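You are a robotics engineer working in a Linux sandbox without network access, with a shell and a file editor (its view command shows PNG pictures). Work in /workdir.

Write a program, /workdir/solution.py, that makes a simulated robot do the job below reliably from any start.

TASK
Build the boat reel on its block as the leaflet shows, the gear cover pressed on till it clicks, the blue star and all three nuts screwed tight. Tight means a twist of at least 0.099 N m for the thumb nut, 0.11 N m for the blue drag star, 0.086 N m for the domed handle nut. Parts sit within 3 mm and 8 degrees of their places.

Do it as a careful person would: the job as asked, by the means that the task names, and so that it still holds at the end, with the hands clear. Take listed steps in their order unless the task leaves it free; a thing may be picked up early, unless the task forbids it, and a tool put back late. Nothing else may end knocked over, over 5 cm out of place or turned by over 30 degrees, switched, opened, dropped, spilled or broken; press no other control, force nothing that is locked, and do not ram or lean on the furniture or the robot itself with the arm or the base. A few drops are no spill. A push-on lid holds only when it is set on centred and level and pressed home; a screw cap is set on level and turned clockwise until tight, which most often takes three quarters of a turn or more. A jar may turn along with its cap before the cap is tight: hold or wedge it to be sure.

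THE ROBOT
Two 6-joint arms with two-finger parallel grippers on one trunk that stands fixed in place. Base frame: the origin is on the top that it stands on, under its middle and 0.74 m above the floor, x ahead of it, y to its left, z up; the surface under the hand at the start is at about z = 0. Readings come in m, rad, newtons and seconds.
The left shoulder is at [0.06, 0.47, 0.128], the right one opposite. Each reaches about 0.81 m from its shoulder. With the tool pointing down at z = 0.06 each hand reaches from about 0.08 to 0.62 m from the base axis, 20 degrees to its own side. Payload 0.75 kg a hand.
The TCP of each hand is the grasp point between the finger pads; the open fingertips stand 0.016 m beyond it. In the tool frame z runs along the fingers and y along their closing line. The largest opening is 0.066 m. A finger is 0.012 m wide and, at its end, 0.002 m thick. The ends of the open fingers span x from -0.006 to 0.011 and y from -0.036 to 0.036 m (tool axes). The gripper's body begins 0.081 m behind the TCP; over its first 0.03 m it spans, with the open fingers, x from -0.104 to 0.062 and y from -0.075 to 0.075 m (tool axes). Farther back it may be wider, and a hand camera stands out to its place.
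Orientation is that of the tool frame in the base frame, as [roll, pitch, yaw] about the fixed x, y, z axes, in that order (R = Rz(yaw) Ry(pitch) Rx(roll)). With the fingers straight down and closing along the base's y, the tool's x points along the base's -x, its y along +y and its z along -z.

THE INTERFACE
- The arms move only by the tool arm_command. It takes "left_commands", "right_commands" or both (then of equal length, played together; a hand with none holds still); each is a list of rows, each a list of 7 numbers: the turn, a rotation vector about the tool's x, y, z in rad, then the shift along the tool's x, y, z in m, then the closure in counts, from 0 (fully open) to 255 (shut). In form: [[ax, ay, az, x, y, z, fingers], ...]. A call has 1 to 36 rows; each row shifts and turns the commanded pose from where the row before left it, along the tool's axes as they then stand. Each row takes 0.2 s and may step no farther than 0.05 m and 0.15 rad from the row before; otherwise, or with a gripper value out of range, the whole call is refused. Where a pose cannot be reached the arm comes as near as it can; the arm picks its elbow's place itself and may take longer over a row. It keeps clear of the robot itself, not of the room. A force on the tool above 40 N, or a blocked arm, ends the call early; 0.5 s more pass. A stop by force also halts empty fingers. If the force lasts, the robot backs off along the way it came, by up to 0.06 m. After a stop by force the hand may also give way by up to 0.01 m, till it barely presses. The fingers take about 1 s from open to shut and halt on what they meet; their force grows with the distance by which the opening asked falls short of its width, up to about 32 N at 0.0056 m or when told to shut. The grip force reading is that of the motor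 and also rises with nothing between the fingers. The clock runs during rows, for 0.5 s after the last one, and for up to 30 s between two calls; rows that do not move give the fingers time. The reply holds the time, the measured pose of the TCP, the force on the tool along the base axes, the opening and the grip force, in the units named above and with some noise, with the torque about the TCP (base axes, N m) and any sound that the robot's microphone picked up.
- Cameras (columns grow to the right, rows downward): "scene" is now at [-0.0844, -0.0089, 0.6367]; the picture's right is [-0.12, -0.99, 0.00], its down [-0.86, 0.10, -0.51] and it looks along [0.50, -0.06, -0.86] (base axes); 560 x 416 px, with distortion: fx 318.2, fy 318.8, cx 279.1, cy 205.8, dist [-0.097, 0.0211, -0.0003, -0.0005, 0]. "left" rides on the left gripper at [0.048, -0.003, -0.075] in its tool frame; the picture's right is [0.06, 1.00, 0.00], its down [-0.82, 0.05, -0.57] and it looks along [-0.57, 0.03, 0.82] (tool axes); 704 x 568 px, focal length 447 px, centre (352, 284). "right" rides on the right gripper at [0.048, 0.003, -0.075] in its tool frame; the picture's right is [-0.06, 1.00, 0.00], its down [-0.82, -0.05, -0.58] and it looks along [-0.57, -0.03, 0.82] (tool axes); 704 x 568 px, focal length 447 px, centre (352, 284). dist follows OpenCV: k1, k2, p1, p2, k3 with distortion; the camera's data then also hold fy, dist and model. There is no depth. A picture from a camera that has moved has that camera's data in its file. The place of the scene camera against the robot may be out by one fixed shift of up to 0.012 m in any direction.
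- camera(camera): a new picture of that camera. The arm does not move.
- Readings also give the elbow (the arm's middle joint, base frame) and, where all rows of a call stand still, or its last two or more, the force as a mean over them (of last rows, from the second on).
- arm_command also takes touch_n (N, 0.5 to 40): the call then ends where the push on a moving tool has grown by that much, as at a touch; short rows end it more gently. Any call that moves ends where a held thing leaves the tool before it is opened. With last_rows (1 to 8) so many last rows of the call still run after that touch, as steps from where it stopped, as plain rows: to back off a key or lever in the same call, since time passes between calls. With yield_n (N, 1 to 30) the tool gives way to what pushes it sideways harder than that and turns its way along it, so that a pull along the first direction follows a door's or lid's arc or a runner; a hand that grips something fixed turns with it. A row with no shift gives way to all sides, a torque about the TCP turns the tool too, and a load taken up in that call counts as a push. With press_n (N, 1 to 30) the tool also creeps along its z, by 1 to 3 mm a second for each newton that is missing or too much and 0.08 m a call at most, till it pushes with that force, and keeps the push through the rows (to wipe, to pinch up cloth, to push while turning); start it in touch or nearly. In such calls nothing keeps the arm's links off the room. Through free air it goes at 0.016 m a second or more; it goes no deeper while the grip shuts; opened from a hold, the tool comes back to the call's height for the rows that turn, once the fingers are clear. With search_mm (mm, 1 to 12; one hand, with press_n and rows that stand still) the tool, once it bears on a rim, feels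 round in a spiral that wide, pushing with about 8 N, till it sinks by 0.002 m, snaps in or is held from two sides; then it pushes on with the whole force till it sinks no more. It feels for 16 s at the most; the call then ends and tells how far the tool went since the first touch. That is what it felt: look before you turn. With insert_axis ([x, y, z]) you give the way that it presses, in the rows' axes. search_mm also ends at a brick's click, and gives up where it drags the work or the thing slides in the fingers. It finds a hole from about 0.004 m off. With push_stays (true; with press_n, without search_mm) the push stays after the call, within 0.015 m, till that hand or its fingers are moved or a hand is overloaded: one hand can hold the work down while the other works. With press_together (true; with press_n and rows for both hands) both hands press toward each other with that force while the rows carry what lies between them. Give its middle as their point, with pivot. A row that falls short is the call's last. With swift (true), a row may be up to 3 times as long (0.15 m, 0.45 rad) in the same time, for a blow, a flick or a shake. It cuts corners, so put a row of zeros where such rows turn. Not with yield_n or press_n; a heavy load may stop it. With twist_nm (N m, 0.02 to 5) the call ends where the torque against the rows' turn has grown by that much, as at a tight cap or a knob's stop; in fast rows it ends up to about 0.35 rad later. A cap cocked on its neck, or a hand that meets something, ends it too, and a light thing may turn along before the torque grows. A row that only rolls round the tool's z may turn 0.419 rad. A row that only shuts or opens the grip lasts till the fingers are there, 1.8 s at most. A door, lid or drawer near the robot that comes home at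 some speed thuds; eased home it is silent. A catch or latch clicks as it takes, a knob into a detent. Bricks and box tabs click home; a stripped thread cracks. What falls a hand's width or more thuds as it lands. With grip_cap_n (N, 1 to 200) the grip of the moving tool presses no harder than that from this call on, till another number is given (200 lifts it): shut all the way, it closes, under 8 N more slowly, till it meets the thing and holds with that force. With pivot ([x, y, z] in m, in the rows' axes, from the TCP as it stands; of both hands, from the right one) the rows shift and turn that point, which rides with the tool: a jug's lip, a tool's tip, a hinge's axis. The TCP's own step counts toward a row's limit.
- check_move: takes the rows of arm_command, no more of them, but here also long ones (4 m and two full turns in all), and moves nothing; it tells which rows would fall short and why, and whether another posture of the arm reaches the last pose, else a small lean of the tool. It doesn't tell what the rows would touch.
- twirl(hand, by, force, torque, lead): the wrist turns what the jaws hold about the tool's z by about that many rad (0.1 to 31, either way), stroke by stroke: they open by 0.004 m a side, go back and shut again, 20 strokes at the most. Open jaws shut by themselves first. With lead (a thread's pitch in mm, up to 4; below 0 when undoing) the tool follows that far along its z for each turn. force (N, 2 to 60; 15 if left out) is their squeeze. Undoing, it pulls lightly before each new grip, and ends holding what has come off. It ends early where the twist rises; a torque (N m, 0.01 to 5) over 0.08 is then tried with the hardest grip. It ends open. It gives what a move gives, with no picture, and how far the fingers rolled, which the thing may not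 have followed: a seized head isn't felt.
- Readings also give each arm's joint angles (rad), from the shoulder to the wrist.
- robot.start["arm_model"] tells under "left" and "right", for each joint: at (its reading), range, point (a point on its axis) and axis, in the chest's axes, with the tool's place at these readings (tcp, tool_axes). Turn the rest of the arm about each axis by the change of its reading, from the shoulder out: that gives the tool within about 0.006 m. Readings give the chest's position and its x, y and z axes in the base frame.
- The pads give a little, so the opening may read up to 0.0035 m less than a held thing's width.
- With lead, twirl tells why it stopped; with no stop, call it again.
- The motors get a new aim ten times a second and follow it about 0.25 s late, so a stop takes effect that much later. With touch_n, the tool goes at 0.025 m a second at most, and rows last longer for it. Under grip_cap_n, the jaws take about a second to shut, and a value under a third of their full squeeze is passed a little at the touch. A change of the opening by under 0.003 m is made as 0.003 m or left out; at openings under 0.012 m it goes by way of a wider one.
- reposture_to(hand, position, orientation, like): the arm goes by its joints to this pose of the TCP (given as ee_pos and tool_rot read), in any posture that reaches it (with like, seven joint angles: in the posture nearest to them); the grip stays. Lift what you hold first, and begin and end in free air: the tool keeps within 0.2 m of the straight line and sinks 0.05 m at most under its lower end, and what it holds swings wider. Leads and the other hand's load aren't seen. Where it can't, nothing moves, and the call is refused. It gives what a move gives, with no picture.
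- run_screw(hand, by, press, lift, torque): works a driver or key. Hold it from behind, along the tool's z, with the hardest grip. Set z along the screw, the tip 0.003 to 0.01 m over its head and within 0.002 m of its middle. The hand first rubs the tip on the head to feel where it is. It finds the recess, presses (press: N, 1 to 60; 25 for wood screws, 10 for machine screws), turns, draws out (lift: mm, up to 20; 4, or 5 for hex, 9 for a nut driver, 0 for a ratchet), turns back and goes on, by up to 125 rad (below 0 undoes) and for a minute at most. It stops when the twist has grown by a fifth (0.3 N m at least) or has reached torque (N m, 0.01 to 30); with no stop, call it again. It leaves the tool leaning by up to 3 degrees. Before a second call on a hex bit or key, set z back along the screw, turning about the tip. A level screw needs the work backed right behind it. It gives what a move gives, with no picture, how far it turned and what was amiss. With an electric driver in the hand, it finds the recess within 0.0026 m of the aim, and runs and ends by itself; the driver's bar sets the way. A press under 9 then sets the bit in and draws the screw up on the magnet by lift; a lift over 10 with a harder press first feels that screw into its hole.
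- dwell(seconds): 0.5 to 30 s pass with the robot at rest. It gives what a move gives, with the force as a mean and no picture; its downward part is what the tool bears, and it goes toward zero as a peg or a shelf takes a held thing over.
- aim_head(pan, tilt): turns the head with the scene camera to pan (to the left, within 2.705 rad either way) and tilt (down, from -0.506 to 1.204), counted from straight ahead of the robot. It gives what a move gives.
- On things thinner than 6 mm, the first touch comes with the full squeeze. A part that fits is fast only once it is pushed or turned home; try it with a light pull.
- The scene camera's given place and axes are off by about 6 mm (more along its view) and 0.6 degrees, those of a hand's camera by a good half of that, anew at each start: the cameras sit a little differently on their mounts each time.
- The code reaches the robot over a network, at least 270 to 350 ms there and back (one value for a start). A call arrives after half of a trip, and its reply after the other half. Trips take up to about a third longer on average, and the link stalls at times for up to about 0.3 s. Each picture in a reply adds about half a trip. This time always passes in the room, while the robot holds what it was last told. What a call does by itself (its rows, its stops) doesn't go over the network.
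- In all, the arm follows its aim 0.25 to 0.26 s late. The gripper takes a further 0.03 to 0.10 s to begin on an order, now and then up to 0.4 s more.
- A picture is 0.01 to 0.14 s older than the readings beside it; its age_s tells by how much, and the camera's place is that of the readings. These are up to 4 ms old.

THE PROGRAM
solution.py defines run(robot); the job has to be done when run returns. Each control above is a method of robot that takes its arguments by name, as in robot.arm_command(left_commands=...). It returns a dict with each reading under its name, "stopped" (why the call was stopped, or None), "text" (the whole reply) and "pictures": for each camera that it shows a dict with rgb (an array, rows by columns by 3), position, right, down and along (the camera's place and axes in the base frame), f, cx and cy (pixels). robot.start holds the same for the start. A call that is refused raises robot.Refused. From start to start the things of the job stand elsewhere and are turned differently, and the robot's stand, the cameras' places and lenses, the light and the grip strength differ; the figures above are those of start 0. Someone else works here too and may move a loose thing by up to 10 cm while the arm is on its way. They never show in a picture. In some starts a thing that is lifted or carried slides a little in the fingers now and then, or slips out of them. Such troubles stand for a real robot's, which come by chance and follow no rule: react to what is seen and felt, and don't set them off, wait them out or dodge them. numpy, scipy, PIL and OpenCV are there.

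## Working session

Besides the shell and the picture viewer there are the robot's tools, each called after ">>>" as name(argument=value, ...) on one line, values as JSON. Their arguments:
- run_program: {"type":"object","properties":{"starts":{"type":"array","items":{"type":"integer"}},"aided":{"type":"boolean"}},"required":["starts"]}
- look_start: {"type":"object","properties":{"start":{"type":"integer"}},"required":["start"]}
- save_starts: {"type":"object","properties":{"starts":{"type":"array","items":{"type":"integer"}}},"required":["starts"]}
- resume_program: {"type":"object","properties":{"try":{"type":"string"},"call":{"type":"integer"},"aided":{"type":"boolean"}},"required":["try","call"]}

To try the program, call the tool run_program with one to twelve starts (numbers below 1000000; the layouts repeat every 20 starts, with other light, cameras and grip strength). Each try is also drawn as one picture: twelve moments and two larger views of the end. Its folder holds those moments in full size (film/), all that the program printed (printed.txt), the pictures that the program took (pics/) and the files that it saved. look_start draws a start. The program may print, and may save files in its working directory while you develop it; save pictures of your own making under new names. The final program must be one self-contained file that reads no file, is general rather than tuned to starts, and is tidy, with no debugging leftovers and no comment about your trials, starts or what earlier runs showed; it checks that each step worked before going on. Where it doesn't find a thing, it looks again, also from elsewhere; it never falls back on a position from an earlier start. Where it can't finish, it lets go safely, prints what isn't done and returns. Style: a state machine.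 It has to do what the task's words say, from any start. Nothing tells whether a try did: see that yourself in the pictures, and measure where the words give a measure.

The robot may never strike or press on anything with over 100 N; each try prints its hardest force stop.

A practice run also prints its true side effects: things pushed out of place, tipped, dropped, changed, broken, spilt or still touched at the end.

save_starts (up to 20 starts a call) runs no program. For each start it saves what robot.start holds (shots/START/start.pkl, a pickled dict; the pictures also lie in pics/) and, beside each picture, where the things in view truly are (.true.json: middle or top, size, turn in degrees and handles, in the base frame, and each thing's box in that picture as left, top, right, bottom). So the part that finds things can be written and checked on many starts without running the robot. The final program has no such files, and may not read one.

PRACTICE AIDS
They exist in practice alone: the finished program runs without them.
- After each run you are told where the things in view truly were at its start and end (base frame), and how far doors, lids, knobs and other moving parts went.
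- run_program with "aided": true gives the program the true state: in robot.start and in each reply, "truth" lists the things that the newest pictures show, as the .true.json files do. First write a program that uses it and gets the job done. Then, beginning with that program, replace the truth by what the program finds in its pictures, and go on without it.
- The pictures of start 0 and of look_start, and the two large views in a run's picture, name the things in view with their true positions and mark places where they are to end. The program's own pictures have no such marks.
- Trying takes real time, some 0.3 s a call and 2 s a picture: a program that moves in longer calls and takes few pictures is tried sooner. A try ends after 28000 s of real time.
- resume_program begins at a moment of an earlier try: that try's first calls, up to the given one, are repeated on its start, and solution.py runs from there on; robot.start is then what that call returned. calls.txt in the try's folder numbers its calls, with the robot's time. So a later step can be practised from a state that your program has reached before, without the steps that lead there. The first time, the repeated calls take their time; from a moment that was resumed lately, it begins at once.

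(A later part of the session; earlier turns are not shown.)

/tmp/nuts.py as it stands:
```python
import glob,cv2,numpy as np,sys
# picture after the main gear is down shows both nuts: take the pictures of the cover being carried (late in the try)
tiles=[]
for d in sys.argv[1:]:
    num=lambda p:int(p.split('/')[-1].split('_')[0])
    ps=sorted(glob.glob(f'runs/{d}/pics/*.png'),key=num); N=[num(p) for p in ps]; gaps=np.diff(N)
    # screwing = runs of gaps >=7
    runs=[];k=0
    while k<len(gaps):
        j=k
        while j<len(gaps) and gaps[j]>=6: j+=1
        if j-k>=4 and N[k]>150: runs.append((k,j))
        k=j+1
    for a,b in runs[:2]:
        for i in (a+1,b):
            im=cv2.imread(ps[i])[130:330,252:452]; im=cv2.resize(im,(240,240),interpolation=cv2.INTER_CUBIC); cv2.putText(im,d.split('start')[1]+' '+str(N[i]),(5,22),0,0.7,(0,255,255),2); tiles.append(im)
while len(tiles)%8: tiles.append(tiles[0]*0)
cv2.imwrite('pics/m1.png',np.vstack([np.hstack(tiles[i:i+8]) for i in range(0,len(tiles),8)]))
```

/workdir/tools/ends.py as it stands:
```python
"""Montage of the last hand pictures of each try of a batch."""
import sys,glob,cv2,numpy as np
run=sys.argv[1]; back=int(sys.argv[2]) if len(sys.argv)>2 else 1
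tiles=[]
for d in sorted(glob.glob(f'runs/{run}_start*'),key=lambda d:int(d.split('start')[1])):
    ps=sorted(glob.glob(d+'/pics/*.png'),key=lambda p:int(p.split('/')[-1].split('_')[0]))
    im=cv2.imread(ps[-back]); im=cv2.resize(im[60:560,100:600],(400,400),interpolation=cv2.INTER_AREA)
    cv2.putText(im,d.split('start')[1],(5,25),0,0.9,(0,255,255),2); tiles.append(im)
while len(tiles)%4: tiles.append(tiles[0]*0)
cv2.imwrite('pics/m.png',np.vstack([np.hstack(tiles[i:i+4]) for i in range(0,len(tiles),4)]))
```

View /workdir/pics/m.png

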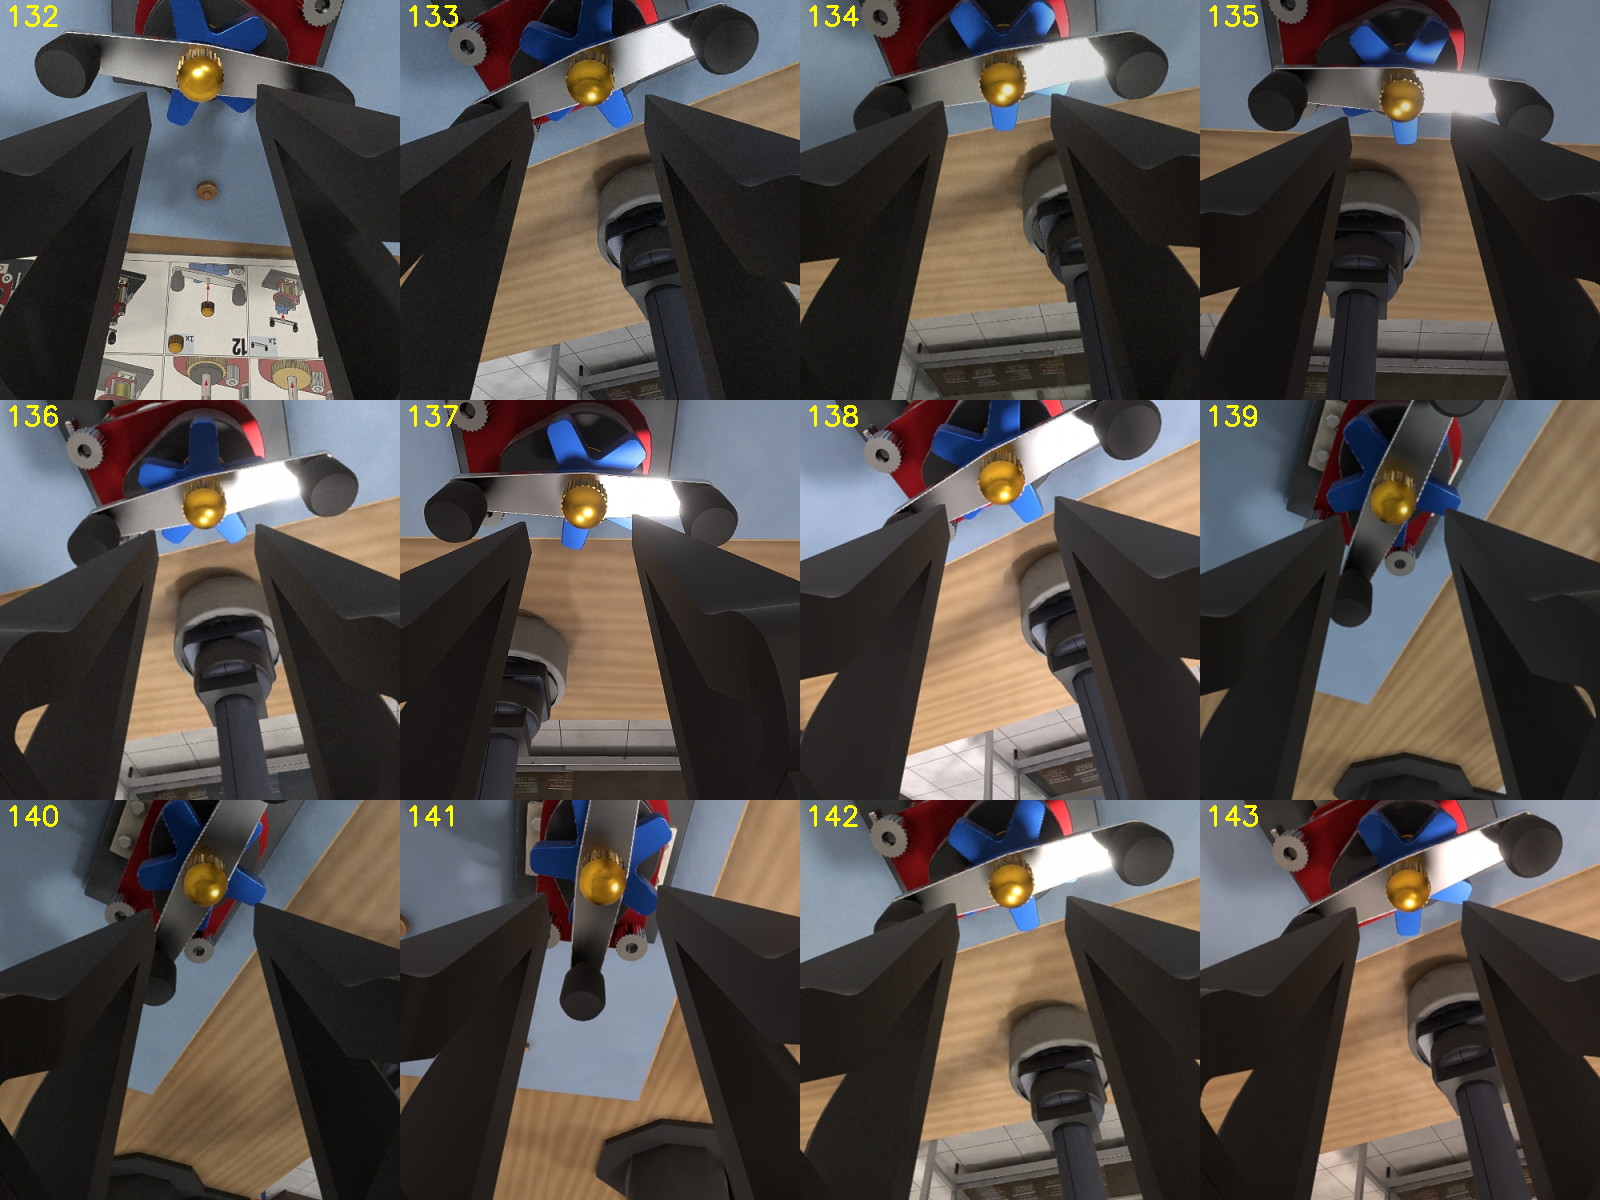

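View /workdir/pics/m1.png

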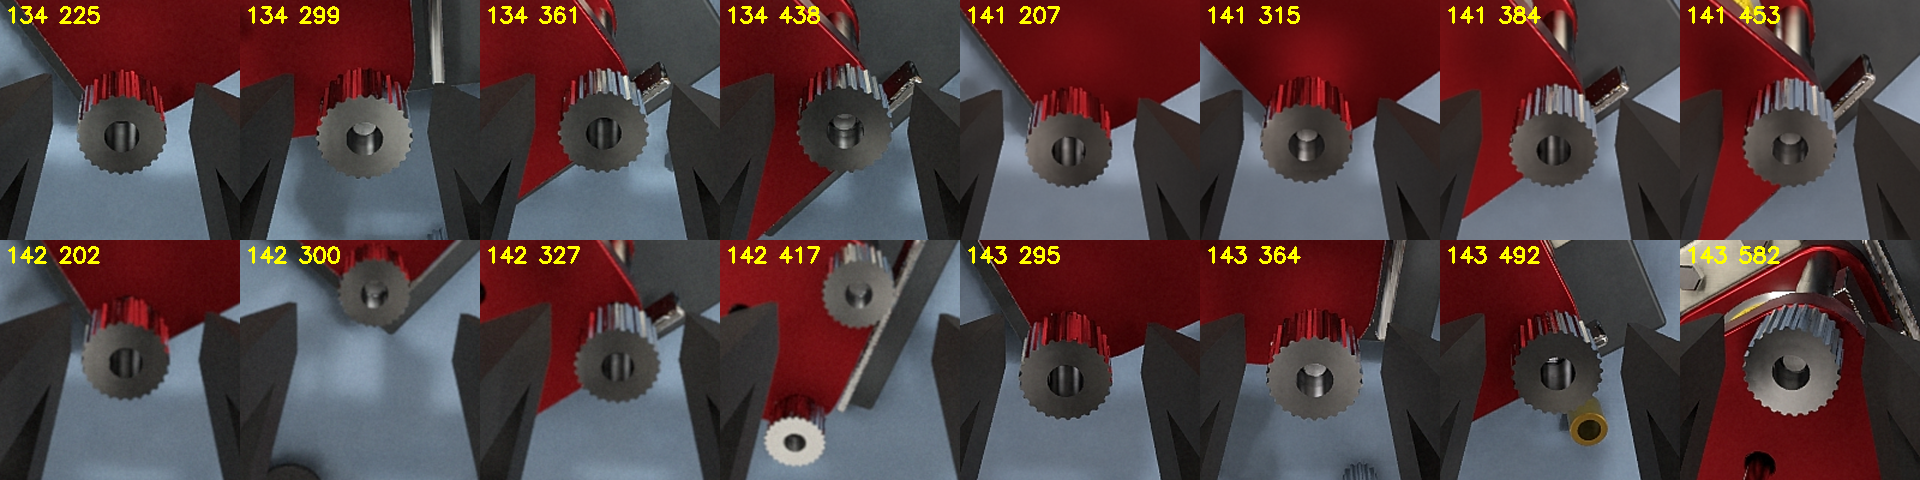

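>>> run_program(starts=[144,145,146,147,148,149,150,151,152,153,154,155])

```text
start 144: the program ran to its end; ended at 2379 s after 1006 calls; force stops 0; side effects: none; picture: runs/047_start144/film.png
truly, at the start (base frame, m): spool with yellow line middle [0.062, 0.232, 0.02], turned 111.0 degrees; side plate middle [0.24, 0.178, 0.053], turned -90.0 degrees; steel pinion middle [0.362, 0.102, 0.021], turned 124.0 degrees; brass main gear middle [0.33, 0.17, 0.019], turned -90.0 degrees; black drag disc middle [0.325, 0.085, 0.023], turned -90.0 degrees; steel drag disc middle [0.325, 0.0, 0.023], turned -90.0 degrees; brass spacer sleeve middle [0.095, 0.15, 0.022], turned -58.0 degrees; crank handle middle [0.32, -0.15, 0.034], turned -90.0 degrees; thumb nut middle [0.21, 0.321, 0.008], turned 101.0 degrees; thumb nut middle [0.423, 0.04, 0.008], turned 64.0 degrees; black gear cover middle [0.171, -0.283, 0.022], turned 62.0 degrees; blue drag star middle [0.14, -0.196, 0.026], turned -90.0 degrees; domed handle nut middle [0.091, -0.026, 0.021], turned -139.0 degrees; boat reel board middle [0.24, 0.0, 0.013], turned -90.0 degrees; boat reel frame middle [0.18, -0.008, 0.061], turned -90.0 degrees; boat reel leaflet middle [0.526, -0.014, 0.133], turned -92.0 degrees
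truly, at the end (base frame, m): spool with yellow line middle [0.18, 0.001, 0.063], turned -164.0 degrees; side plate middle [0.179, -0.011, 0.117], turned -91.0 degrees; steel drag disc middle [0.179, -0.024, 0.107], turned 45.0 degrees; brass spacer sleeve middle [0.179, -0.024, 0.117], turned -30.0 degrees; crank handle middle [0.179, -0.023, 0.151], turned 89.0 degrees; thumb nut middle [0.202, 0.024, 0.1], turned 149.0 degrees; thumb nut middle [0.158, 0.025, 0.1], turned 67.0 degrees; black gear cover middle [0.179, -0.017, 0.104], turned -90.0 degrees; blue drag star middle [0.178, -0.025, 0.131], turned -103.0 degrees; domed handle nut middle [0.179, -0.024, 0.148], turned -172.0 degrees
FIT: the side plate does not go on to its pin
The reel is built.

start 145: the program ran to its end; ended at 1875 s after 838 calls; force stops 0; side effects: none; picture: runs/047_start145/film.png
truly, at the start (base frame, m): spool with yellow line middle [0.234, 0.262, 0.02], turned 136.0 degrees; side plate middle [0.29, 0.128, 0.053], turned -90.0 degrees; steel pinion middle [0.412, -0.086, 0.021], turned -72.0 degrees; brass main gear middle [0.38, 0.12, 0.019], turned -90.0 degrees; black drag disc middle [0.375, 0.035, 0.023], turned -90.0 degrees; steel drag disc middle [0.375, -0.05, 0.023], turned -90.0 degrees; brass spacer sleeve middle [0.272, -0.231, 0.022], turned -118.0 degrees; crank handle middle [0.37, -0.2, 0.034], turned -90.0 degrees; thumb nut middle [0.3, 0.215, 0.022], turned 178.0 degrees; thumb nut middle [0.426, 0.076, 0.022], turned -134.0 degrees; black gear cover middle [0.096, -0.22, 0.011], turned -29.0 degrees; blue drag star middle [0.19, -0.246, 0.026], turned -90.0 degrees; domed handle nut middle [0.428, -0.219, 0.021],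 turned 153.0 degrees; boat reel frame middle [0.23, -0.058, 0.061], turned -90.0 degrees; boat reel board middle [0.29, -0.05, 0.013], turned -90.0 degrees; boat reel leaflet middle [0.561, -0.103, 0.133], turned -91.0 degrees
truly, at the end (base frame, m): spool with yellow line middle [0.23, -0.05, 0.063], turned -148.0 degrees; side plate middle [0.23, -0.062, 0.117], turned -90.0 degrees; brass main gear middle [0.23, -0.075, 0.097], turned -75.0 degrees; crank handle middle [0.23, -0.075, 0.151], turned -90.0 degrees; thumb nut middle [0.252, -0.027, 0.1], turned 17.0 degrees; thumb nut middle [0.208, -0.027, 0.1], turned 178.0 degrees; black gear cover middle [0.23, -0.068, 0.104], turned -90.0 degrees; blue drag star middle [0.23, -0.076, 0.131], turned -68.0 degrees; domed handle nut middle [0.23, -0.075, 0.148], turned 82.0 degrees
The reel is built.

start 146: the program ran to its end; ended at 2074 s after 940 calls; force stops 0; side effects: none; picture: runs/047_start146/film.png
truly, at the start (base frame, m): spool with yellow line middle [0.145, 0.175, 0.034], turned -90.0 degrees; side plate middle [0.24, 0.228, 0.053], turned -90.0 degrees; steel pinion middle [0.285, 0.107, 0.021], turned 125.0 degrees; brass main gear middle [0.33, 0.22, 0.019], turned -90.0 degrees; black drag disc middle [0.325, 0.135, 0.023], turned -90.0 degrees; steel drag disc middle [0.325, 0.05, 0.023], turned -90.0 degrees; brass spacer sleeve middle [0.267, -0.246, 0.008], turned 61.0 degrees; crank handle middle [0.32, -0.1, 0.034], turned -90.0 degrees; thumb nut middle [0.276, 0.309, 0.022], turned 153.0 degrees; thumb nut middle [0.08, 0.319, 0.007], turned -88.0 degrees; black gear cover middle [0.061, -0.182, 0.018], turned 175.0 degrees; blue drag star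 middle [0.14, -0.146, 0.026], turned -90.0 degrees; domed handle nut middle [0.213, -0.237, 0.007], turned -130.0 degrees; boat reel leaflet middle [0.51, -0.001, 0.133], turned -90.0 degrees; boat reel board middle [0.24, 0.05, 0.013], turned -90.0 degrees; boat reel frame middle [0.18, 0.042, 0.061], turned -90.0 degrees
truly, at the end (base frame, m): spool with yellow line middle [0.18, 0.051, 0.063], turned 165.0 degrees; side plate middle [0.18, 0.039, 0.117], turned -90.0 degrees; crank handle middle [0.18, 0.026, 0.151], turned 90.0 degrees; thumb nut middle [0.202, 0.074, 0.1], turned 147.0 degrees; thumb nut middle [0.158, 0.074, 0.1], turned 179.0 degrees; black gear cover middle [0.18, 0.032, 0.104], turned -90.0 degrees; blue drag star middle [0.179, 0.025, 0.131], turned -144.0 degrees; domed handle nut middle [0.18, 0.026, 0.148], turned -35.0 degrees
SCREW: the fingers did not close on the drag star
The reel is built.

start 147: the program ran to its end; ended at 2078 s after 912 calls; force stops 0; side effects: none; picture: runs/047_start147/film.png
truly, at the start (base frame, m): spool with yellow line middle [0.111, 0.158, 0.034], turned 142.0 degrees; side plate middle [0.24, 0.178, 0.053], turned -90.0 degrees; steel pinion middle [0.289, 0.037, 0.021], turned -51.0 degrees; brass main gear middle [0.33, 0.17, 0.019], turned -90.0 degrees; black drag disc middle [0.325, 0.085, 0.023], turned -90.0 degrees; steel drag disc middle [0.325, 0.0, 0.023], turned -90.0 degrees; brass spacer sleeve middle [0.085, -0.285, 0.007], turned -28.0 degrees; crank handle middle [0.32, -0.15, 0.034], turned -90.0 degrees; thumb nut middle [0.338, 0.249, 0.022], turned -150.0 degrees; thumb nut middle [0.074, 0.272, 0.008], turned -29.0 degrees; black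 gear cover middle [0.277, -0.295, 0.019], turned -40.0 degrees; blue drag star middle [0.14, -0.196, 0.026], turned -90.0 degrees; domed handle nut middle [0.219, -0.137, 0.021], turned -18.0 degrees; boat reel frame middle [0.18, -0.008, 0.061], turned -90.0 degrees; boat reel board middle [0.24, 0.0, 0.013], turned -90.0 degrees; boat reel leaflet middle [0.518, 0.056, 0.133], turned -94.0 degrees
truly, at the end (base frame, m): spool with yellow line middle [0.18, 0.0, 0.063], turned 99.0 degrees; side plate middle [0.181, -0.012, 0.117], turned -90.0 degrees; steel pinion middle [0.181, 0.0, 0.099], turned -52.0 degrees; brass main gear middle [0.181, -0.025, 0.097], turned -90.0 degrees; black drag disc middle [0.181, -0.025, 0.103], turned -30.0 degrees; crank handle middle [0.181, -0.025, 0.151], turned -90.0 degrees; thumb nut middle [0.203, 0.023, 0.1], turned -79.0 degrees; thumb nut middle [0.159, 0.023, 0.1], turned -15.0 degrees; black gear cover middle [0.181, -0.019, 0.104], turned -90.0 degrees; blue drag star middle [0.181, -0.026, 0.131], turned -84.0 degrees; domed handle nut middle [0.181, -0.025, 0.148], turned -166.0 degrees
PICK: the crank is not where it was
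The reel is built.

start 148: the program ran to its end; ended at 2244 s after 982 calls; force stops 0; side effects: none; picture: runs/047_start148/film.png
truly, at the start (base frame, m): spool with yellow line middle [0.045, -0.122, 0.02], turned 92.0 degrees; side plate middle [0.24, 0.228, 0.053], turned -90.0 degrees; steel pinion middle [0.255, 0.15, 0.021], turned -90.0 degrees; brass main gear middle [0.33, 0.22, 0.019], turned -90.0 degrees; black drag disc middle [0.325, 0.135, 0.023], turned -90.0 degrees; steel drag disc middle [0.325, 0.05, 0.023], turned -90.0 degrees; brass spacer sleeve middle [0.114, -0.195, 0.022], turned 120.0 degrees; crank handle middle [0.32, -0.1, 0.034], turned -90.0 degrees; thumb nut middle [0.366, 0.102, 0.022], turned -37.0 degrees; thumb nut middle [0.059, 0.273, 0.008], turned 66.0 degrees; black gear cover middle [0.374, -0.132, 0.025], turned -85.0 degrees; blue drag star middle [0.14, -0.146, 0.026], turned -90.0 degrees; domed handle nut middle [0.248, -0.115, 0.021], turned -156.0 degrees; boat reel frame middle [0.18, 0.042, 0.061], turned -90.0 degrees; boat reel board middle [0.24, 0.05, 0.013], turned -90.0 degrees; boat reel leaflet middle [0.52, 0.047, 0.133], turned -89.0 degrees
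truly, at the end (base frame, m): spool with yellow line middle [0.18, 0.05, 0.063], turned 16.0 degrees; side plate middle [0.18, 0.039, 0.117], turned -90.0 degrees; steel pinion middle [0.18, 0.05, 0.099], turned 22.0 degrees; brass main gear middle [0.18, 0.026, 0.097], turned -90.0 degrees; black drag disc middle [0.18, 0.026, 0.103], turned -134.0 degrees; steel drag disc middle [0.18, 0.025, 0.107], turned 31.0 degrees; crank handle middle [0.18, 0.026, 0.151], turned -91.0 degrees; thumb nut middle [0.202, 0.074, 0.1], turned 11.0 degrees; thumb nut middle [0.158, 0.073, 0.1], turned -179.0 degrees; black gear cover middle [0.18, 0.032, 0.104], turned -90.0 degrees; blue drag star middle [0.179, 0.025, 0.131], turned -135.0 degrees; domed handle nut middle [0.18, 0.026, 0.148], turned -135.0 degrees
CARRY: the arm was stopped on its way
PICK: the crank is not where it was
The reel is built.

start 149: the program ran to its end; ended at 2032 s after 896 calls; force stops 0; side effects: none; picture: runs/047_start149/film.png
truly, at the start (base frame, m): spool with yellow line middle [0.356, 0.252, 0.034], turned 134.0 degrees; side plate middle [0.24, 0.178, 0.053], turned -90.0 degrees; steel pinion middle [0.36, 0.049, 0.021], turned 8.0 degrees; brass main gear middle [0.33, 0.17, 0.019], turned -90.0 degrees; black drag disc middle [0.325, 0.085, 0.023], turned -90.0 degrees; steel drag disc middle [0.325, 0.0, 0.023], turned -90.0 degrees; brass spacer sleeve middle [0.351, -0.218, 0.022], turned 159.0 degrees; crank handle middle [0.32, -0.15, 0.034], turned -90.0 degrees; thumb nut middle [0.124, 0.314, 0.008], turned -153.0 degrees; thumb nut middle [0.201, 0.297, 0.008], turned -128.0 degrees; black gear cover middle [0.135, -0.288, 0.02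], turned 54.0 degrees; blue drag star middle [0.14, -0.196, 0.026], turned -90.0 degrees; domed handle nut middle [0.197, -0.32, 0.007], turned 60.0 degrees; boat reel leaflet middle [0.525, -0.061, 0.133], turned -92.0 degrees; boat reel board middle [0.24, 0.0, 0.013], turned -90.0 degrees; boat reel frame middle [0.18, -0.008, 0.061], turned -90.0 degrees
truly, at the end (base frame, m): spool with yellow line middle [0.18, 0.0, 0.063], turned -122.0 degrees; side plate middle [0.181, -0.012, 0.117], turned -90.0 degrees; steel pinion middle [0.18, 0.0, 0.099], turned -68.0 degrees; brass main gear middle [0.18, -0.024, 0.097], turned 134.0 degrees; black drag disc middle [0.181, -0.025, 0.103], turned -105.0 degrees; crank handle middle [0.181, -0.025, 0.151], turned -90.0 degrees; thumb nut middle [0.158, 0.024, 0.1], turned -44.0 degrees; thumb nut middle [0.202, 0.024, 0.1], turned 142.0 degrees; black gear cover middle [0.181, -0.018, 0.104], turned -91.0 degrees; blue drag star middle [0.18, -0.024, 0.131], turned 141.0 degrees; domed handle nut middle [0.181, -0.025, 0.148], turned -21.0 degrees
The reel is built.

start 150: the program ran to its end; ended at 2213 s after 954 calls; force stops 0; side effects: none; picture: runs/047_start150/film.png
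truly, at the start (base frame, m): spool with yellow line middle [0.108, 0.193, 0.034], turned -117.0 degrees; side plate middle [0.24, 0.228, 0.053], turned -90.0 degrees; steel pinion middle [0.365, -0.026, 0.021], turned -38.0 degrees; brass main gear middle [0.33, 0.22, 0.019], turned -90.0 degrees; black drag disc middle [0.325, 0.135, 0.023], turned -90.0 degrees; steel drag disc middle [0.325, 0.05, 0.023], turned -90.0 degrees; brass spacer sleeve middle [0.094, -0.049, 0.022], turned -100.0 degrees; crank handle middle [0.32, -0.1, 0.034], turned -90.0 degrees; thumb nut middle [0.249, 0.348, 0.007], turned -180.0 degrees; thumb nut middle [0.371, 0.153, 0.022], turned -162.0 degrees; black gear cover middle [0.12, -0.241, 0.02], turned 43.0 degrees; blue drag star middle [0.14, -0.146, 0.026], turned -90.0 degrees; domed handle nut middle [0.226, -0.098, 0.021], turned 46.0 degrees; boat reel frame middle [0.18, 0.042, 0.061], turned -90.0 degrees; boat reel board middle [0.24, 0.05, 0.013], turned -90.0 degrees; boat reel leaflet middle [0.51, 0.025, 0.133], turned -88.0 degrees
truly, at the end (base frame, m): spool with yellow line middle [0.18, 0.05, 0.063], turned 108.0 degrees; side plate middle [0.179, 0.038, 0.117], turned -90.0 degrees; crank handle middle [0.179, 0.025, 0.151], turned 90.0 degrees; thumb nut middle [0.158, 0.073, 0.1], turned 23.0 degrees; thumb nut middle [0.202, 0.073, 0.1], turned -47.0 degrees; black gear cover middle [0.179, 0.031, 0.104], turned -90.0 degrees; blue drag star middle [0.178, 0.025, 0.131], turned 168.0 degrees; domed handle nut middle [0.179, 0.025, 0.148], turned -17.0 degrees
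PICK: the move with the main gear was cut short
PICK: the main gear is not where it was
CARRY: the arm was stopped on its way
The reel is built.

start 151: the program ran to its end; ended at 2122 s after 905 calls; force stops 0; side effects: none; picture: runs/047_start151/film.png
truly, at the start (base frame, m): spool with yellow line middle [0.133, 0.336, 0.02], turned 53.0 degrees; side plate middle [0.24, 0.178, 0.053], turned -90.0 degrees; steel pinion middle [0.271, -0.048, 0.021], turned -103.0 degrees; brass main gear middle [0.33, 0.17, 0.019], turned -90.0 degrees; black drag disc middle [0.325, 0.085, 0.023], turned -90.0 degrees; steel drag disc middle [0.325, 0.0, 0.023], turned -90.0 degrees; brass spacer sleeve middle [0.053, -0.142, 0.008], turned -76.0 degrees; crank handle middle [0.32, -0.15, 0.034], turned -90.0 degrees; thumb nut middle [0.171, 0.264, 0.022], turned -13.0 degrees; thumb nut middle [0.236, 0.264, 0.022], turned 97.0 degrees; black gear cover middle [0.166, -0.342, 0.011], turned 174.0 degrees; blue drag star middle [0.14, -0.196, 0.026], turned -90.0 degrees; domed handle nut middle [0.193, -0.111, 0.021], turned -99.0 degrees; boat reel frame middle [0.18, -0.008, 0.061], turned -90.0 degrees; boat reel board middle [0.24, 0.0, 0.013], turned -90.0 degrees; boat reel leaflet middle [0.527, 0.044, 0.133], turned -89.0 degrees
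truly, at the end (base frame, m): spool with yellow line middle [0.18, 0.0, 0.063], turned -111.0 degrees; side plate middle [0.18, -0.011, 0.117], turned -90.0 degrees; steel pinion middle [0.18, 0.0, 0.099], turned -83.0 degrees; brass main gear middle [0.18, -0.024, 0.097], turned -77.0 degrees; black drag disc middle [0.18, -0.024, 0.103], turned -107.0 degrees; crank handle middle [0.18, -0.024, 0.151], turned 88.0 degrees; thumb nut middle [0.158, 0.023, 0.1], turned -99.0 degrees; thumb nut middle [0.202, 0.023, 0.1], turned 71.0 degrees; black gear cover middle [0.18, -0.018, 0.104], turned -90.0 degrees; blue drag star middle [0.181, -0.024, 0.131], turned 12.0 degrees; domed handle nut middle [0.18, -0.024, 0.148], turned -69.0 degrees
PICK: the move with the spool was cut short
PICK: the move with the gear cover was cut short
PICK: the arm was stopped on its way
The reel is built.

start 152: the program ran to its end; ended at 2127 s after 945 calls; force stops 0; side effects: none; picture: runs/047_start152/film.png
truly, at the start (base frame, m): spool with yellow line middle [0.124, 0.303, 0.02], turned 165.0 degrees; side plate middle [0.24, 0.178, 0.053], turned -90.0 degrees; steel pinion middle [0.266, 0.012, 0.021], turned 18.0 degrees; brass main gear middle [0.33, 0.17, 0.019], turned -90.0 degrees; black drag disc middle [0.325, 0.085, 0.023], turned -90.0 degrees; steel drag disc middle [0.325, 0.0, 0.023], turned -90.0 degrees; brass spacer sleeve middle [0.366, -0.224, 0.022], turned -129.0 degrees; crank handle middle [0.32, -0.15, 0.034], turned -90.0 degrees; thumb nut middle [0.246, 0.286, 0.007], turned 0.0 degrees; thumb nut middle [0.335, 0.218, 0.022], turned -2.0 degrees; black gear cover middle [0.257, -0.287, 0.021], turned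 90.0 degrees; blue drag star middle [0.14, -0.196, 0.026], turned -90.0 degrees; domed handle nut middle [0.162, -0.292, 0.007], turned -4.0 degrees; boat reel leaflet middle [0.521, -0.061, 0.133], turned -87.0 degrees; boat reel board middle [0.24, 0.0, 0.013], turned -90.0 degrees; boat reel frame middle [0.18, -0.008, 0.061], turned -90.0 degrees
truly, at the end (base frame, m): spool with yellow line middle [0.181, 0.0, 0.063], turned -91.0 degrees; side plate middle [0.181, -0.013, 0.117], turned -90.0 degrees; steel pinion middle [0.181, 0.0, 0.099], turned -41.0 degrees; brass main gear middle [0.181, -0.026, 0.097], turned -60.0 degrees; black drag disc middle [0.181, -0.025, 0.103], turned -135.0 degrees; crank handle middle [0.181, -0.025, 0.151], turned 89.0 degrees; thumb nut middle [0.159, 0.023, 0.1], turned -36.0 degrees; thumb nut middle [0.203, 0.023, 0.1], turned -59.0 degrees; black gear cover middle [0.181, -0.019, 0.104], turned -90.0 degrees; blue drag star middle [0.18, -0.027, 0.131], turned -102.0 degrees; domed handle nut middle [0.181, -0.026, 0.148], turned -168.0 degrees
The reel is built.

start 153: the program ran to its end; ended at 2142 s after 958 calls; force stops 0; side effects: none; picture: runs/047_start153/film.png
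truly, at the start (base frame, m): spool with yellow line middle [0.119, 0.318, 0.02], turned -23.0 degrees; side plate middle [0.24, 0.178, 0.053], turned -90.0 degrees; steel pinion middle [0.279, 0.072, 0.021], turned 127.0 degrees; brass main gear middle [0.33, 0.17, 0.019], turned -90.0 degrees; black drag disc middle [0.325, 0.085, 0.023], turned -90.0 degrees; steel drag disc middle [0.325, 0.0, 0.023], turned -90.0 degrees; brass spacer sleeve middle [0.397, -0.097, 0.008], turned 11.0 degrees; crank handle middle [0.32, -0.15, 0.034], turned -90.0 degrees; thumb nut middle [0.137, 0.157, 0.022], turned 97.0 degrees; thumb nut middle [0.377, 0.12, 0.022], turned -165.0 degrees; black gear cover middle [0.217, -0.332, 0.011], turned 65.0 degrees; blue drag star middle [0.14, -0.196, 0.026], turned -90.0 degrees; domed handle nut middle [0.153, -0.342, 0.007], turned 0.0 degrees; boat reel leaflet middle [0.529, -0.017, 0.133], turned -91.0 degrees; boat reel board middle [0.24, 0.0, 0.013], turned -90.0 degrees; boat reel frame middle [0.18, -0.008, 0.061], turned -90.0 degrees
truly, at the end (base frame, m): spool with yellow line middle [0.18, 0.0, 0.063], turned 82.0 degrees; side plate middle [0.18, -0.012, 0.117], turned -90.0 degrees; steel pinion middle [0.18, 0.0, 0.099], turned 112.0 degrees; brass main gear middle [0.181, -0.025, 0.097], turned -90.0 degrees; black drag disc middle [0.18, -0.025, 0.103], turned -150.0 degrees; crank handle middle [0.18, -0.025, 0.151], turned 89.0 degrees; thumb nut middle [0.158, 0.023, 0.1], turned 68.0 degrees; thumb nut middle [0.202, 0.023, 0.1], turned -61.0 degrees; black gear cover middle [0.18, -0.018, 0.104], turned -89.0 degrees; blue drag star middle [0.181, -0.026, 0.131], turned -51.0 degrees; domed handle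 nut middle [0.18, -0.025, 0.148], turned 115.0 degrees
The reel is built.

start 154: the program ran to its end; ended at 2231 s after 986 calls; force stops 0; side effects: none; picture: runs/047_start154/film.png
truly, at the start (base frame, m): spool with yellow line middle [0.259, 0.352, 0.026], turned 162.0 degrees; side plate middle [0.24, 0.228, 0.053], turned -90.0 degrees; steel pinion middle [0.308, 0.093, 0.021], turned -72.0 degrees; brass main gear middle [0.33, 0.22, 0.019], turned -90.0 degrees; black drag disc middle [0.325, 0.135, 0.023], turned -90.0 degrees; steel drag disc middle [0.325, 0.05, 0.023], turned -90.0 degrees; brass spacer sleeve middle [0.162, 0.138, 0.022], turned -105.0 degrees; crank handle middle [0.32, -0.1, 0.034], turned -90.0 degrees; thumb nut middle [0.061, 0.295, 0.008], turned -4.0 degrees; thumb nut middle [0.383, 0.299, 0.022], turned -67.0 degrees; black gear cover middle [0.149, -0.27, 0.011], turned 58.0 degrees; blue drag star middle [0.14, -0.146, 0.026], turned -90.0 degrees; domed handle nut middle [0.303, -0.219, 0.021], turned 135.0 degrees; boat reel frame middle [0.18, 0.042, 0.061], turned -90.0 degrees; boat reel board middle [0.24, 0.05, 0.013], turned -90.0 degrees; boat reel leaflet middle [0.529, 0.046, 0.133], turned -91.0 degrees
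truly, at the end (base frame, m): spool with yellow line middle [0.18, 0.05, 0.063], turned 166.0 degrees; side plate middle [0.18, 0.039, 0.117], turned -90.0 degrees; steel drag disc middle [0.18, 0.026, 0.107], turned -165.0 degrees; brass spacer sleeve middle [0.18, 0.026, 0.117], turned -112.0 degrees; crank handle middle [0.18, 0.027, 0.151], turned 90.0 degrees; thumb nut middle [0.158, 0.073, 0.1], turned 178.0 degrees; black gear cover middle [0.18, 0.033, 0.104], turned -92.0 degrees; blue drag star middle [0.179, 0.025, 0.131], turned -120.0 degrees; domed handle nut middle [0.18, 0.026, 0.148], turned 170.0 degrees
CARRY: the steel disc lay badly in the fingers
The reel is built.

start 155: the program ran to its end; ended at 1997 s after 909 calls; force stops 0; side effects: none; picture: runs/047_start155/film.png
truly, at the start (base frame, m): spool with yellow line middle [0.162, 0.246, 0.034], turned 59.0 degrees; side plate middle [0.24, 0.178, 0.053], turned -90.0 degrees; steel pinion middle [0.329, -0.075, 0.021], turned -158.0 degrees; brass main gear middle [0.33, 0.17, 0.019], turned -90.0 degrees; black drag disc middle [0.325, 0.085, 0.023], turned -90.0 degrees; steel drag disc middle [0.325, 0.0, 0.023], turned -90.0 degrees; brass spacer sleeve middle [0.253, -0.227, 0.022], turned 160.0 degrees; crank handle middle [0.32, -0.15, 0.034], turned -90.0 degrees; thumb nut middle [0.075, 0.198, 0.008], turned 16.0 degrees; thumb nut middle [0.098, 0.29, 0.008], turned 88.0 degrees; black gear cover middle [0.158, -0.319, 0.011], turned 133.0 degrees; blue drag star middle [0.14, -0.196, 0.026], turned -90.0 degrees; domed handle nut middle [0.362, -0.162, 0.021], turned -11.0 degrees; boat reel frame middle [0.18, -0.008, 0.061], turned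 -90.0 degrees; boat reel board middle [0.24, 0.0, 0.013], turned -90.0 degrees; boat reel leaflet middle [0.523, -0.067, 0.133], turned -88.0 degrees
truly, at the end (base frame, m): spool with yellow line middle [0.18, -0.001, 0.063], turned -135.0 degrees; side plate middle [0.18, -0.013, 0.117], turned -91.0 degrees; steel pinion middle [0.18, -0.001, 0.099], turned -157.0 degrees; brass main gear middle [0.18, -0.026, 0.097], turned 118.0 degrees; black drag disc middle [0.18, -0.026, 0.103], turned 64.0 degrees; crank handle middle [0.18, -0.026, 0.151], turned -93.0 degrees; thumb nut middle [0.203, 0.023, 0.1], turned -136.0 degrees; thumb nut middle [0.159, 0.023, 0.1], turned 141.0 degrees; black gear cover middle [0.18, -0.019, 0.104], turned -91.0 degrees; blue drag star middle [0.179, -0.027, 0.131], turned -126.0 degrees; domed handle nut middle [0.18, -0.026, 0.148], turned 85.0 degrees
SCREW: the fingers did not close on the drag star
The reel is built.
```

```bash
cd /workdir && cmp solution.py ck/solution_046.py && echo same && wc -l solution.py && python tools/ends.py 047; python /tmp/nuts.py 047_start144 047_start148 047_start154; ls -la pics/m.png pics/m1.png; ls runs | grep -E '^04[67]'
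```

```text
same
2462 solution.py
-rw-r--r-- 1 agent agent 2600400 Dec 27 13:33 pics/m.png
-rw-r--r-- 1 agent agent  946837 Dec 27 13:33 pics/m1.png
046_start132
046_start133
046_start134
046_start135
046_start136
046_start137
046_start138
046_start139
046_start140
046_start141
046_start142
046_start143
047_start144
047_start145
047_start146
047_start147
047_start148
047_start149
047_start150
047_start151
047_start152
047_start153
047_start154
047_start155
```

View /workdir/pics/m.png

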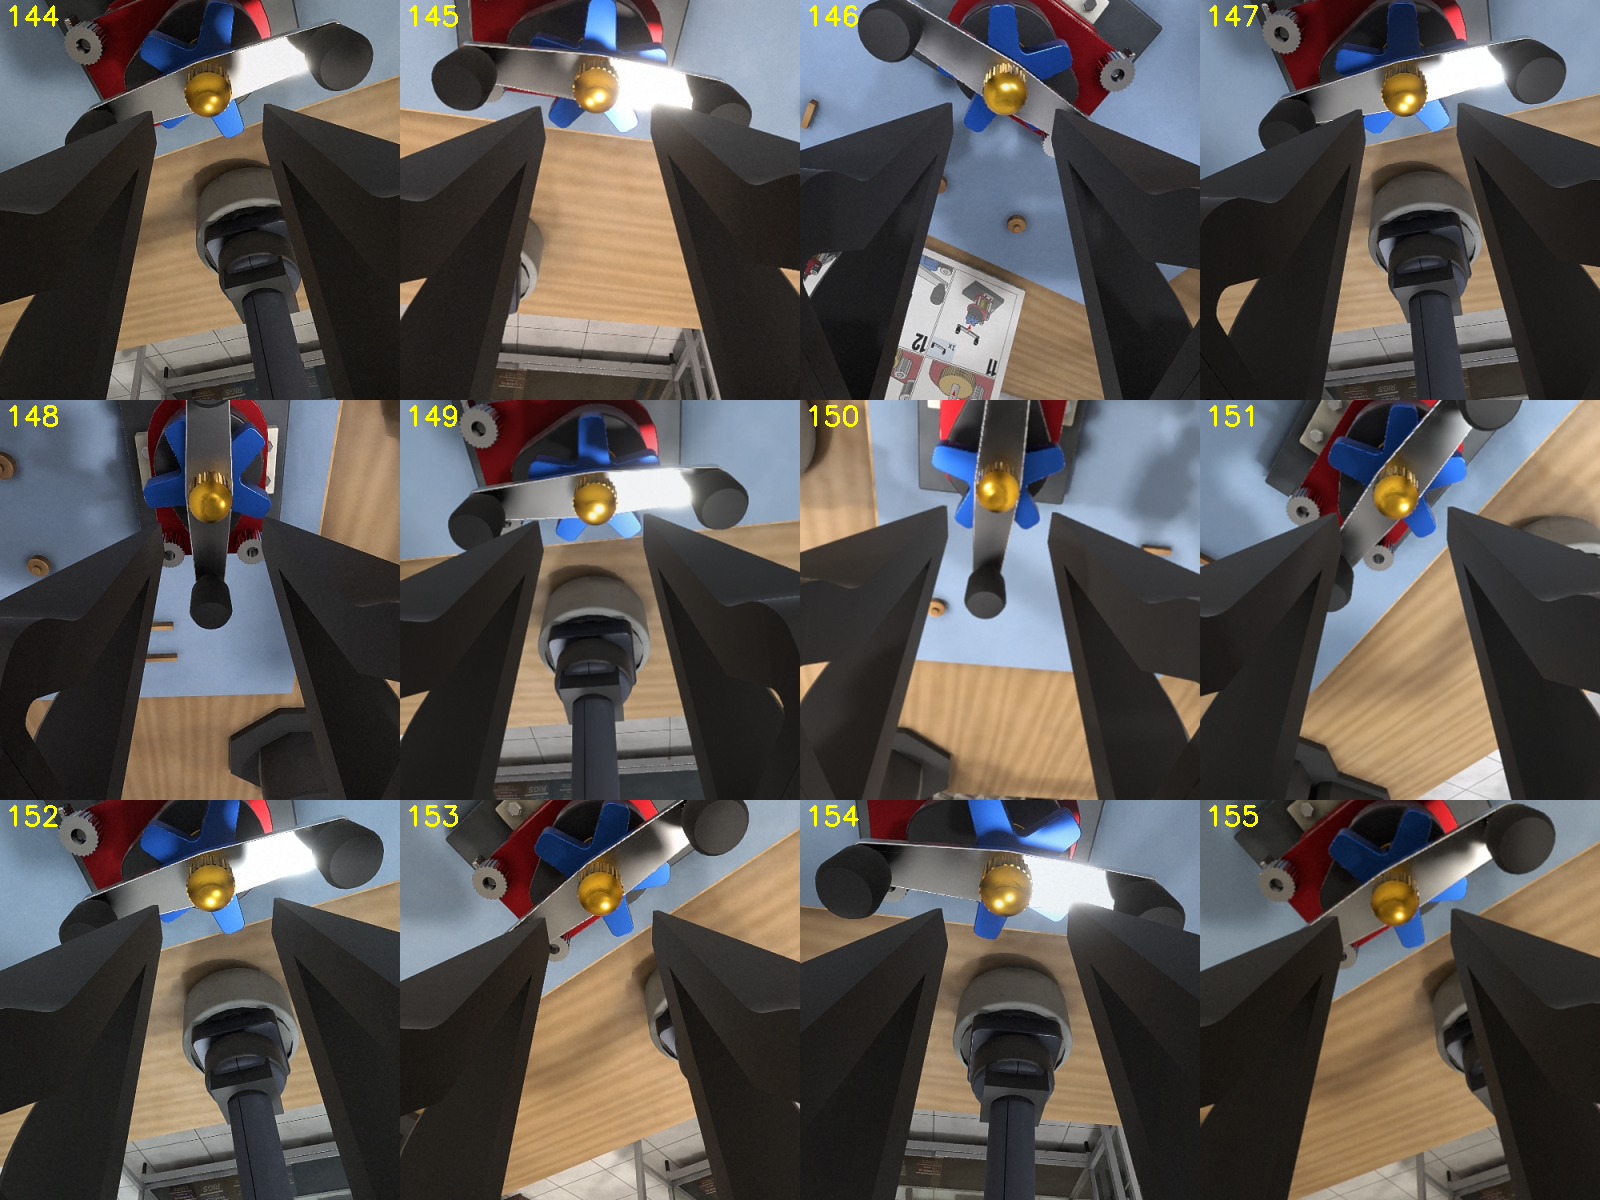

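View /workdir/pics/m1.png

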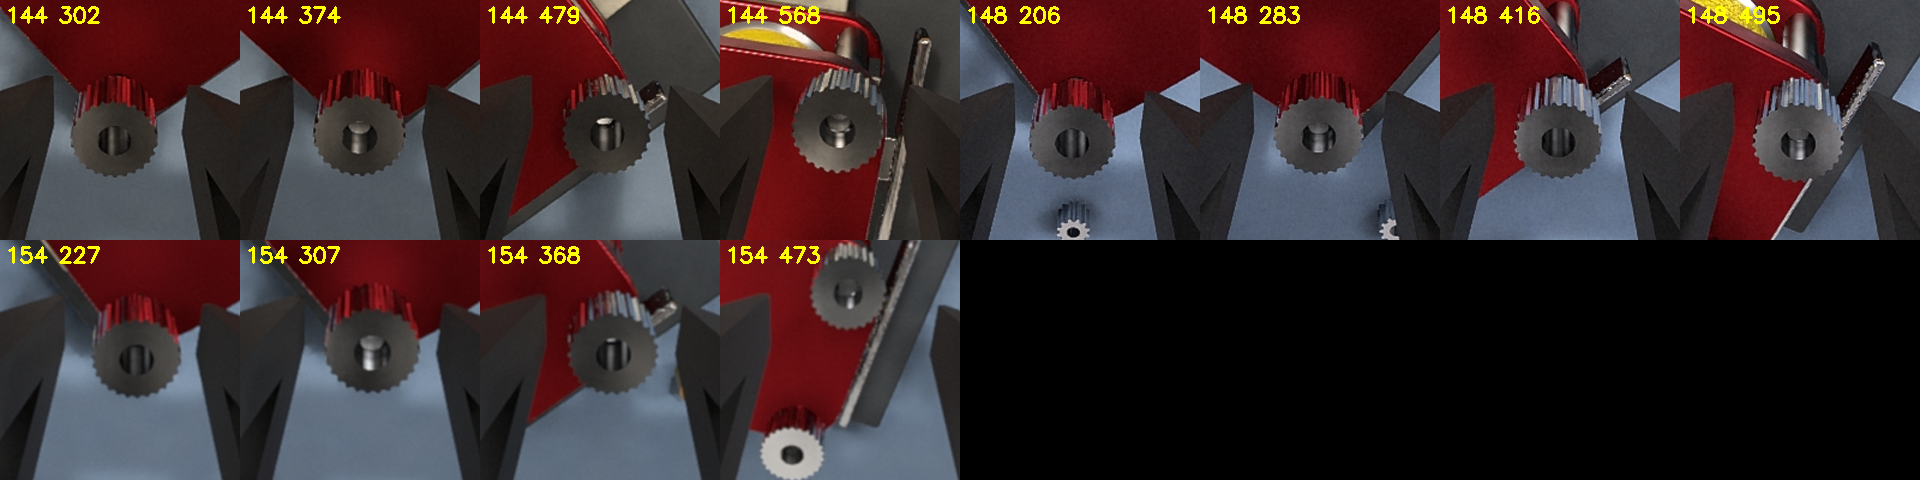

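```bash
cd /workdir && for d in runs/046_* runs/047_*; do echo "== $d"; cat $d/printed.txt | cut -c1-160; done
```

```text
== runs/046_start132
FIT: the side plate does not go on to its pin
PICK: the move with the crank was cut short
The reel is built.
== runs/046_start133
The reel is built.
== runs/046_start134
The reel is built.
== runs/046_start135
The reel is built.
== runs/046_start136
The reel is built.
== runs/046_start137
The reel is built.
== runs/046_start138
PICK: the pinion is not where it was
PRESS: the gear cover is not to be made out
The reel is built.
== runs/046_start139
PICK: the thumb nut is not where it was
The reel is built.
== runs/046_start140
The reel is built.
== runs/046_start141
PRESS: the gear cover has not clicked
The reel is built.
== runs/046_start142
The reel is built.
== runs/046_start143
FIT: the thumb nut does not go on to its pin
The reel is built.
== runs/047_start144
FIT: the side plate does not go on to its pin
The reel is built.
== runs/047_start145
The reel is built.
== runs/047_start146
SCREW: the fingers did not close on the drag star
The reel is built.
== runs/047_start147
PICK: the crank is not where it was
The reel is built.
== runs/047_start148
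CARRY: the arm was stopped on its way
PICK: the crank is not where it was
The reel is built.
== runs/047_start149
The reel is built.
== runs/047_start150
PICK: the move with the main gear was cut short
PICK: the main gear is not where it was
CARRY: the arm was stopped on its way
The reel is built.
== runs/047_start151
PICK: the move with the spool was cut short
PICK: the move with the gear cover was cut short
PICK: the arm was stopped on its way
The reel is built.
== runs/047_start152
The reel is built.
== runs/047_start153
The reel is built.
== runs/047_start154
CARRY: the steel disc lay badly in the fingers
The reel is built.
== runs/047_start155
SCREW: the fingers did not close on the drag star
The reel is built.
```

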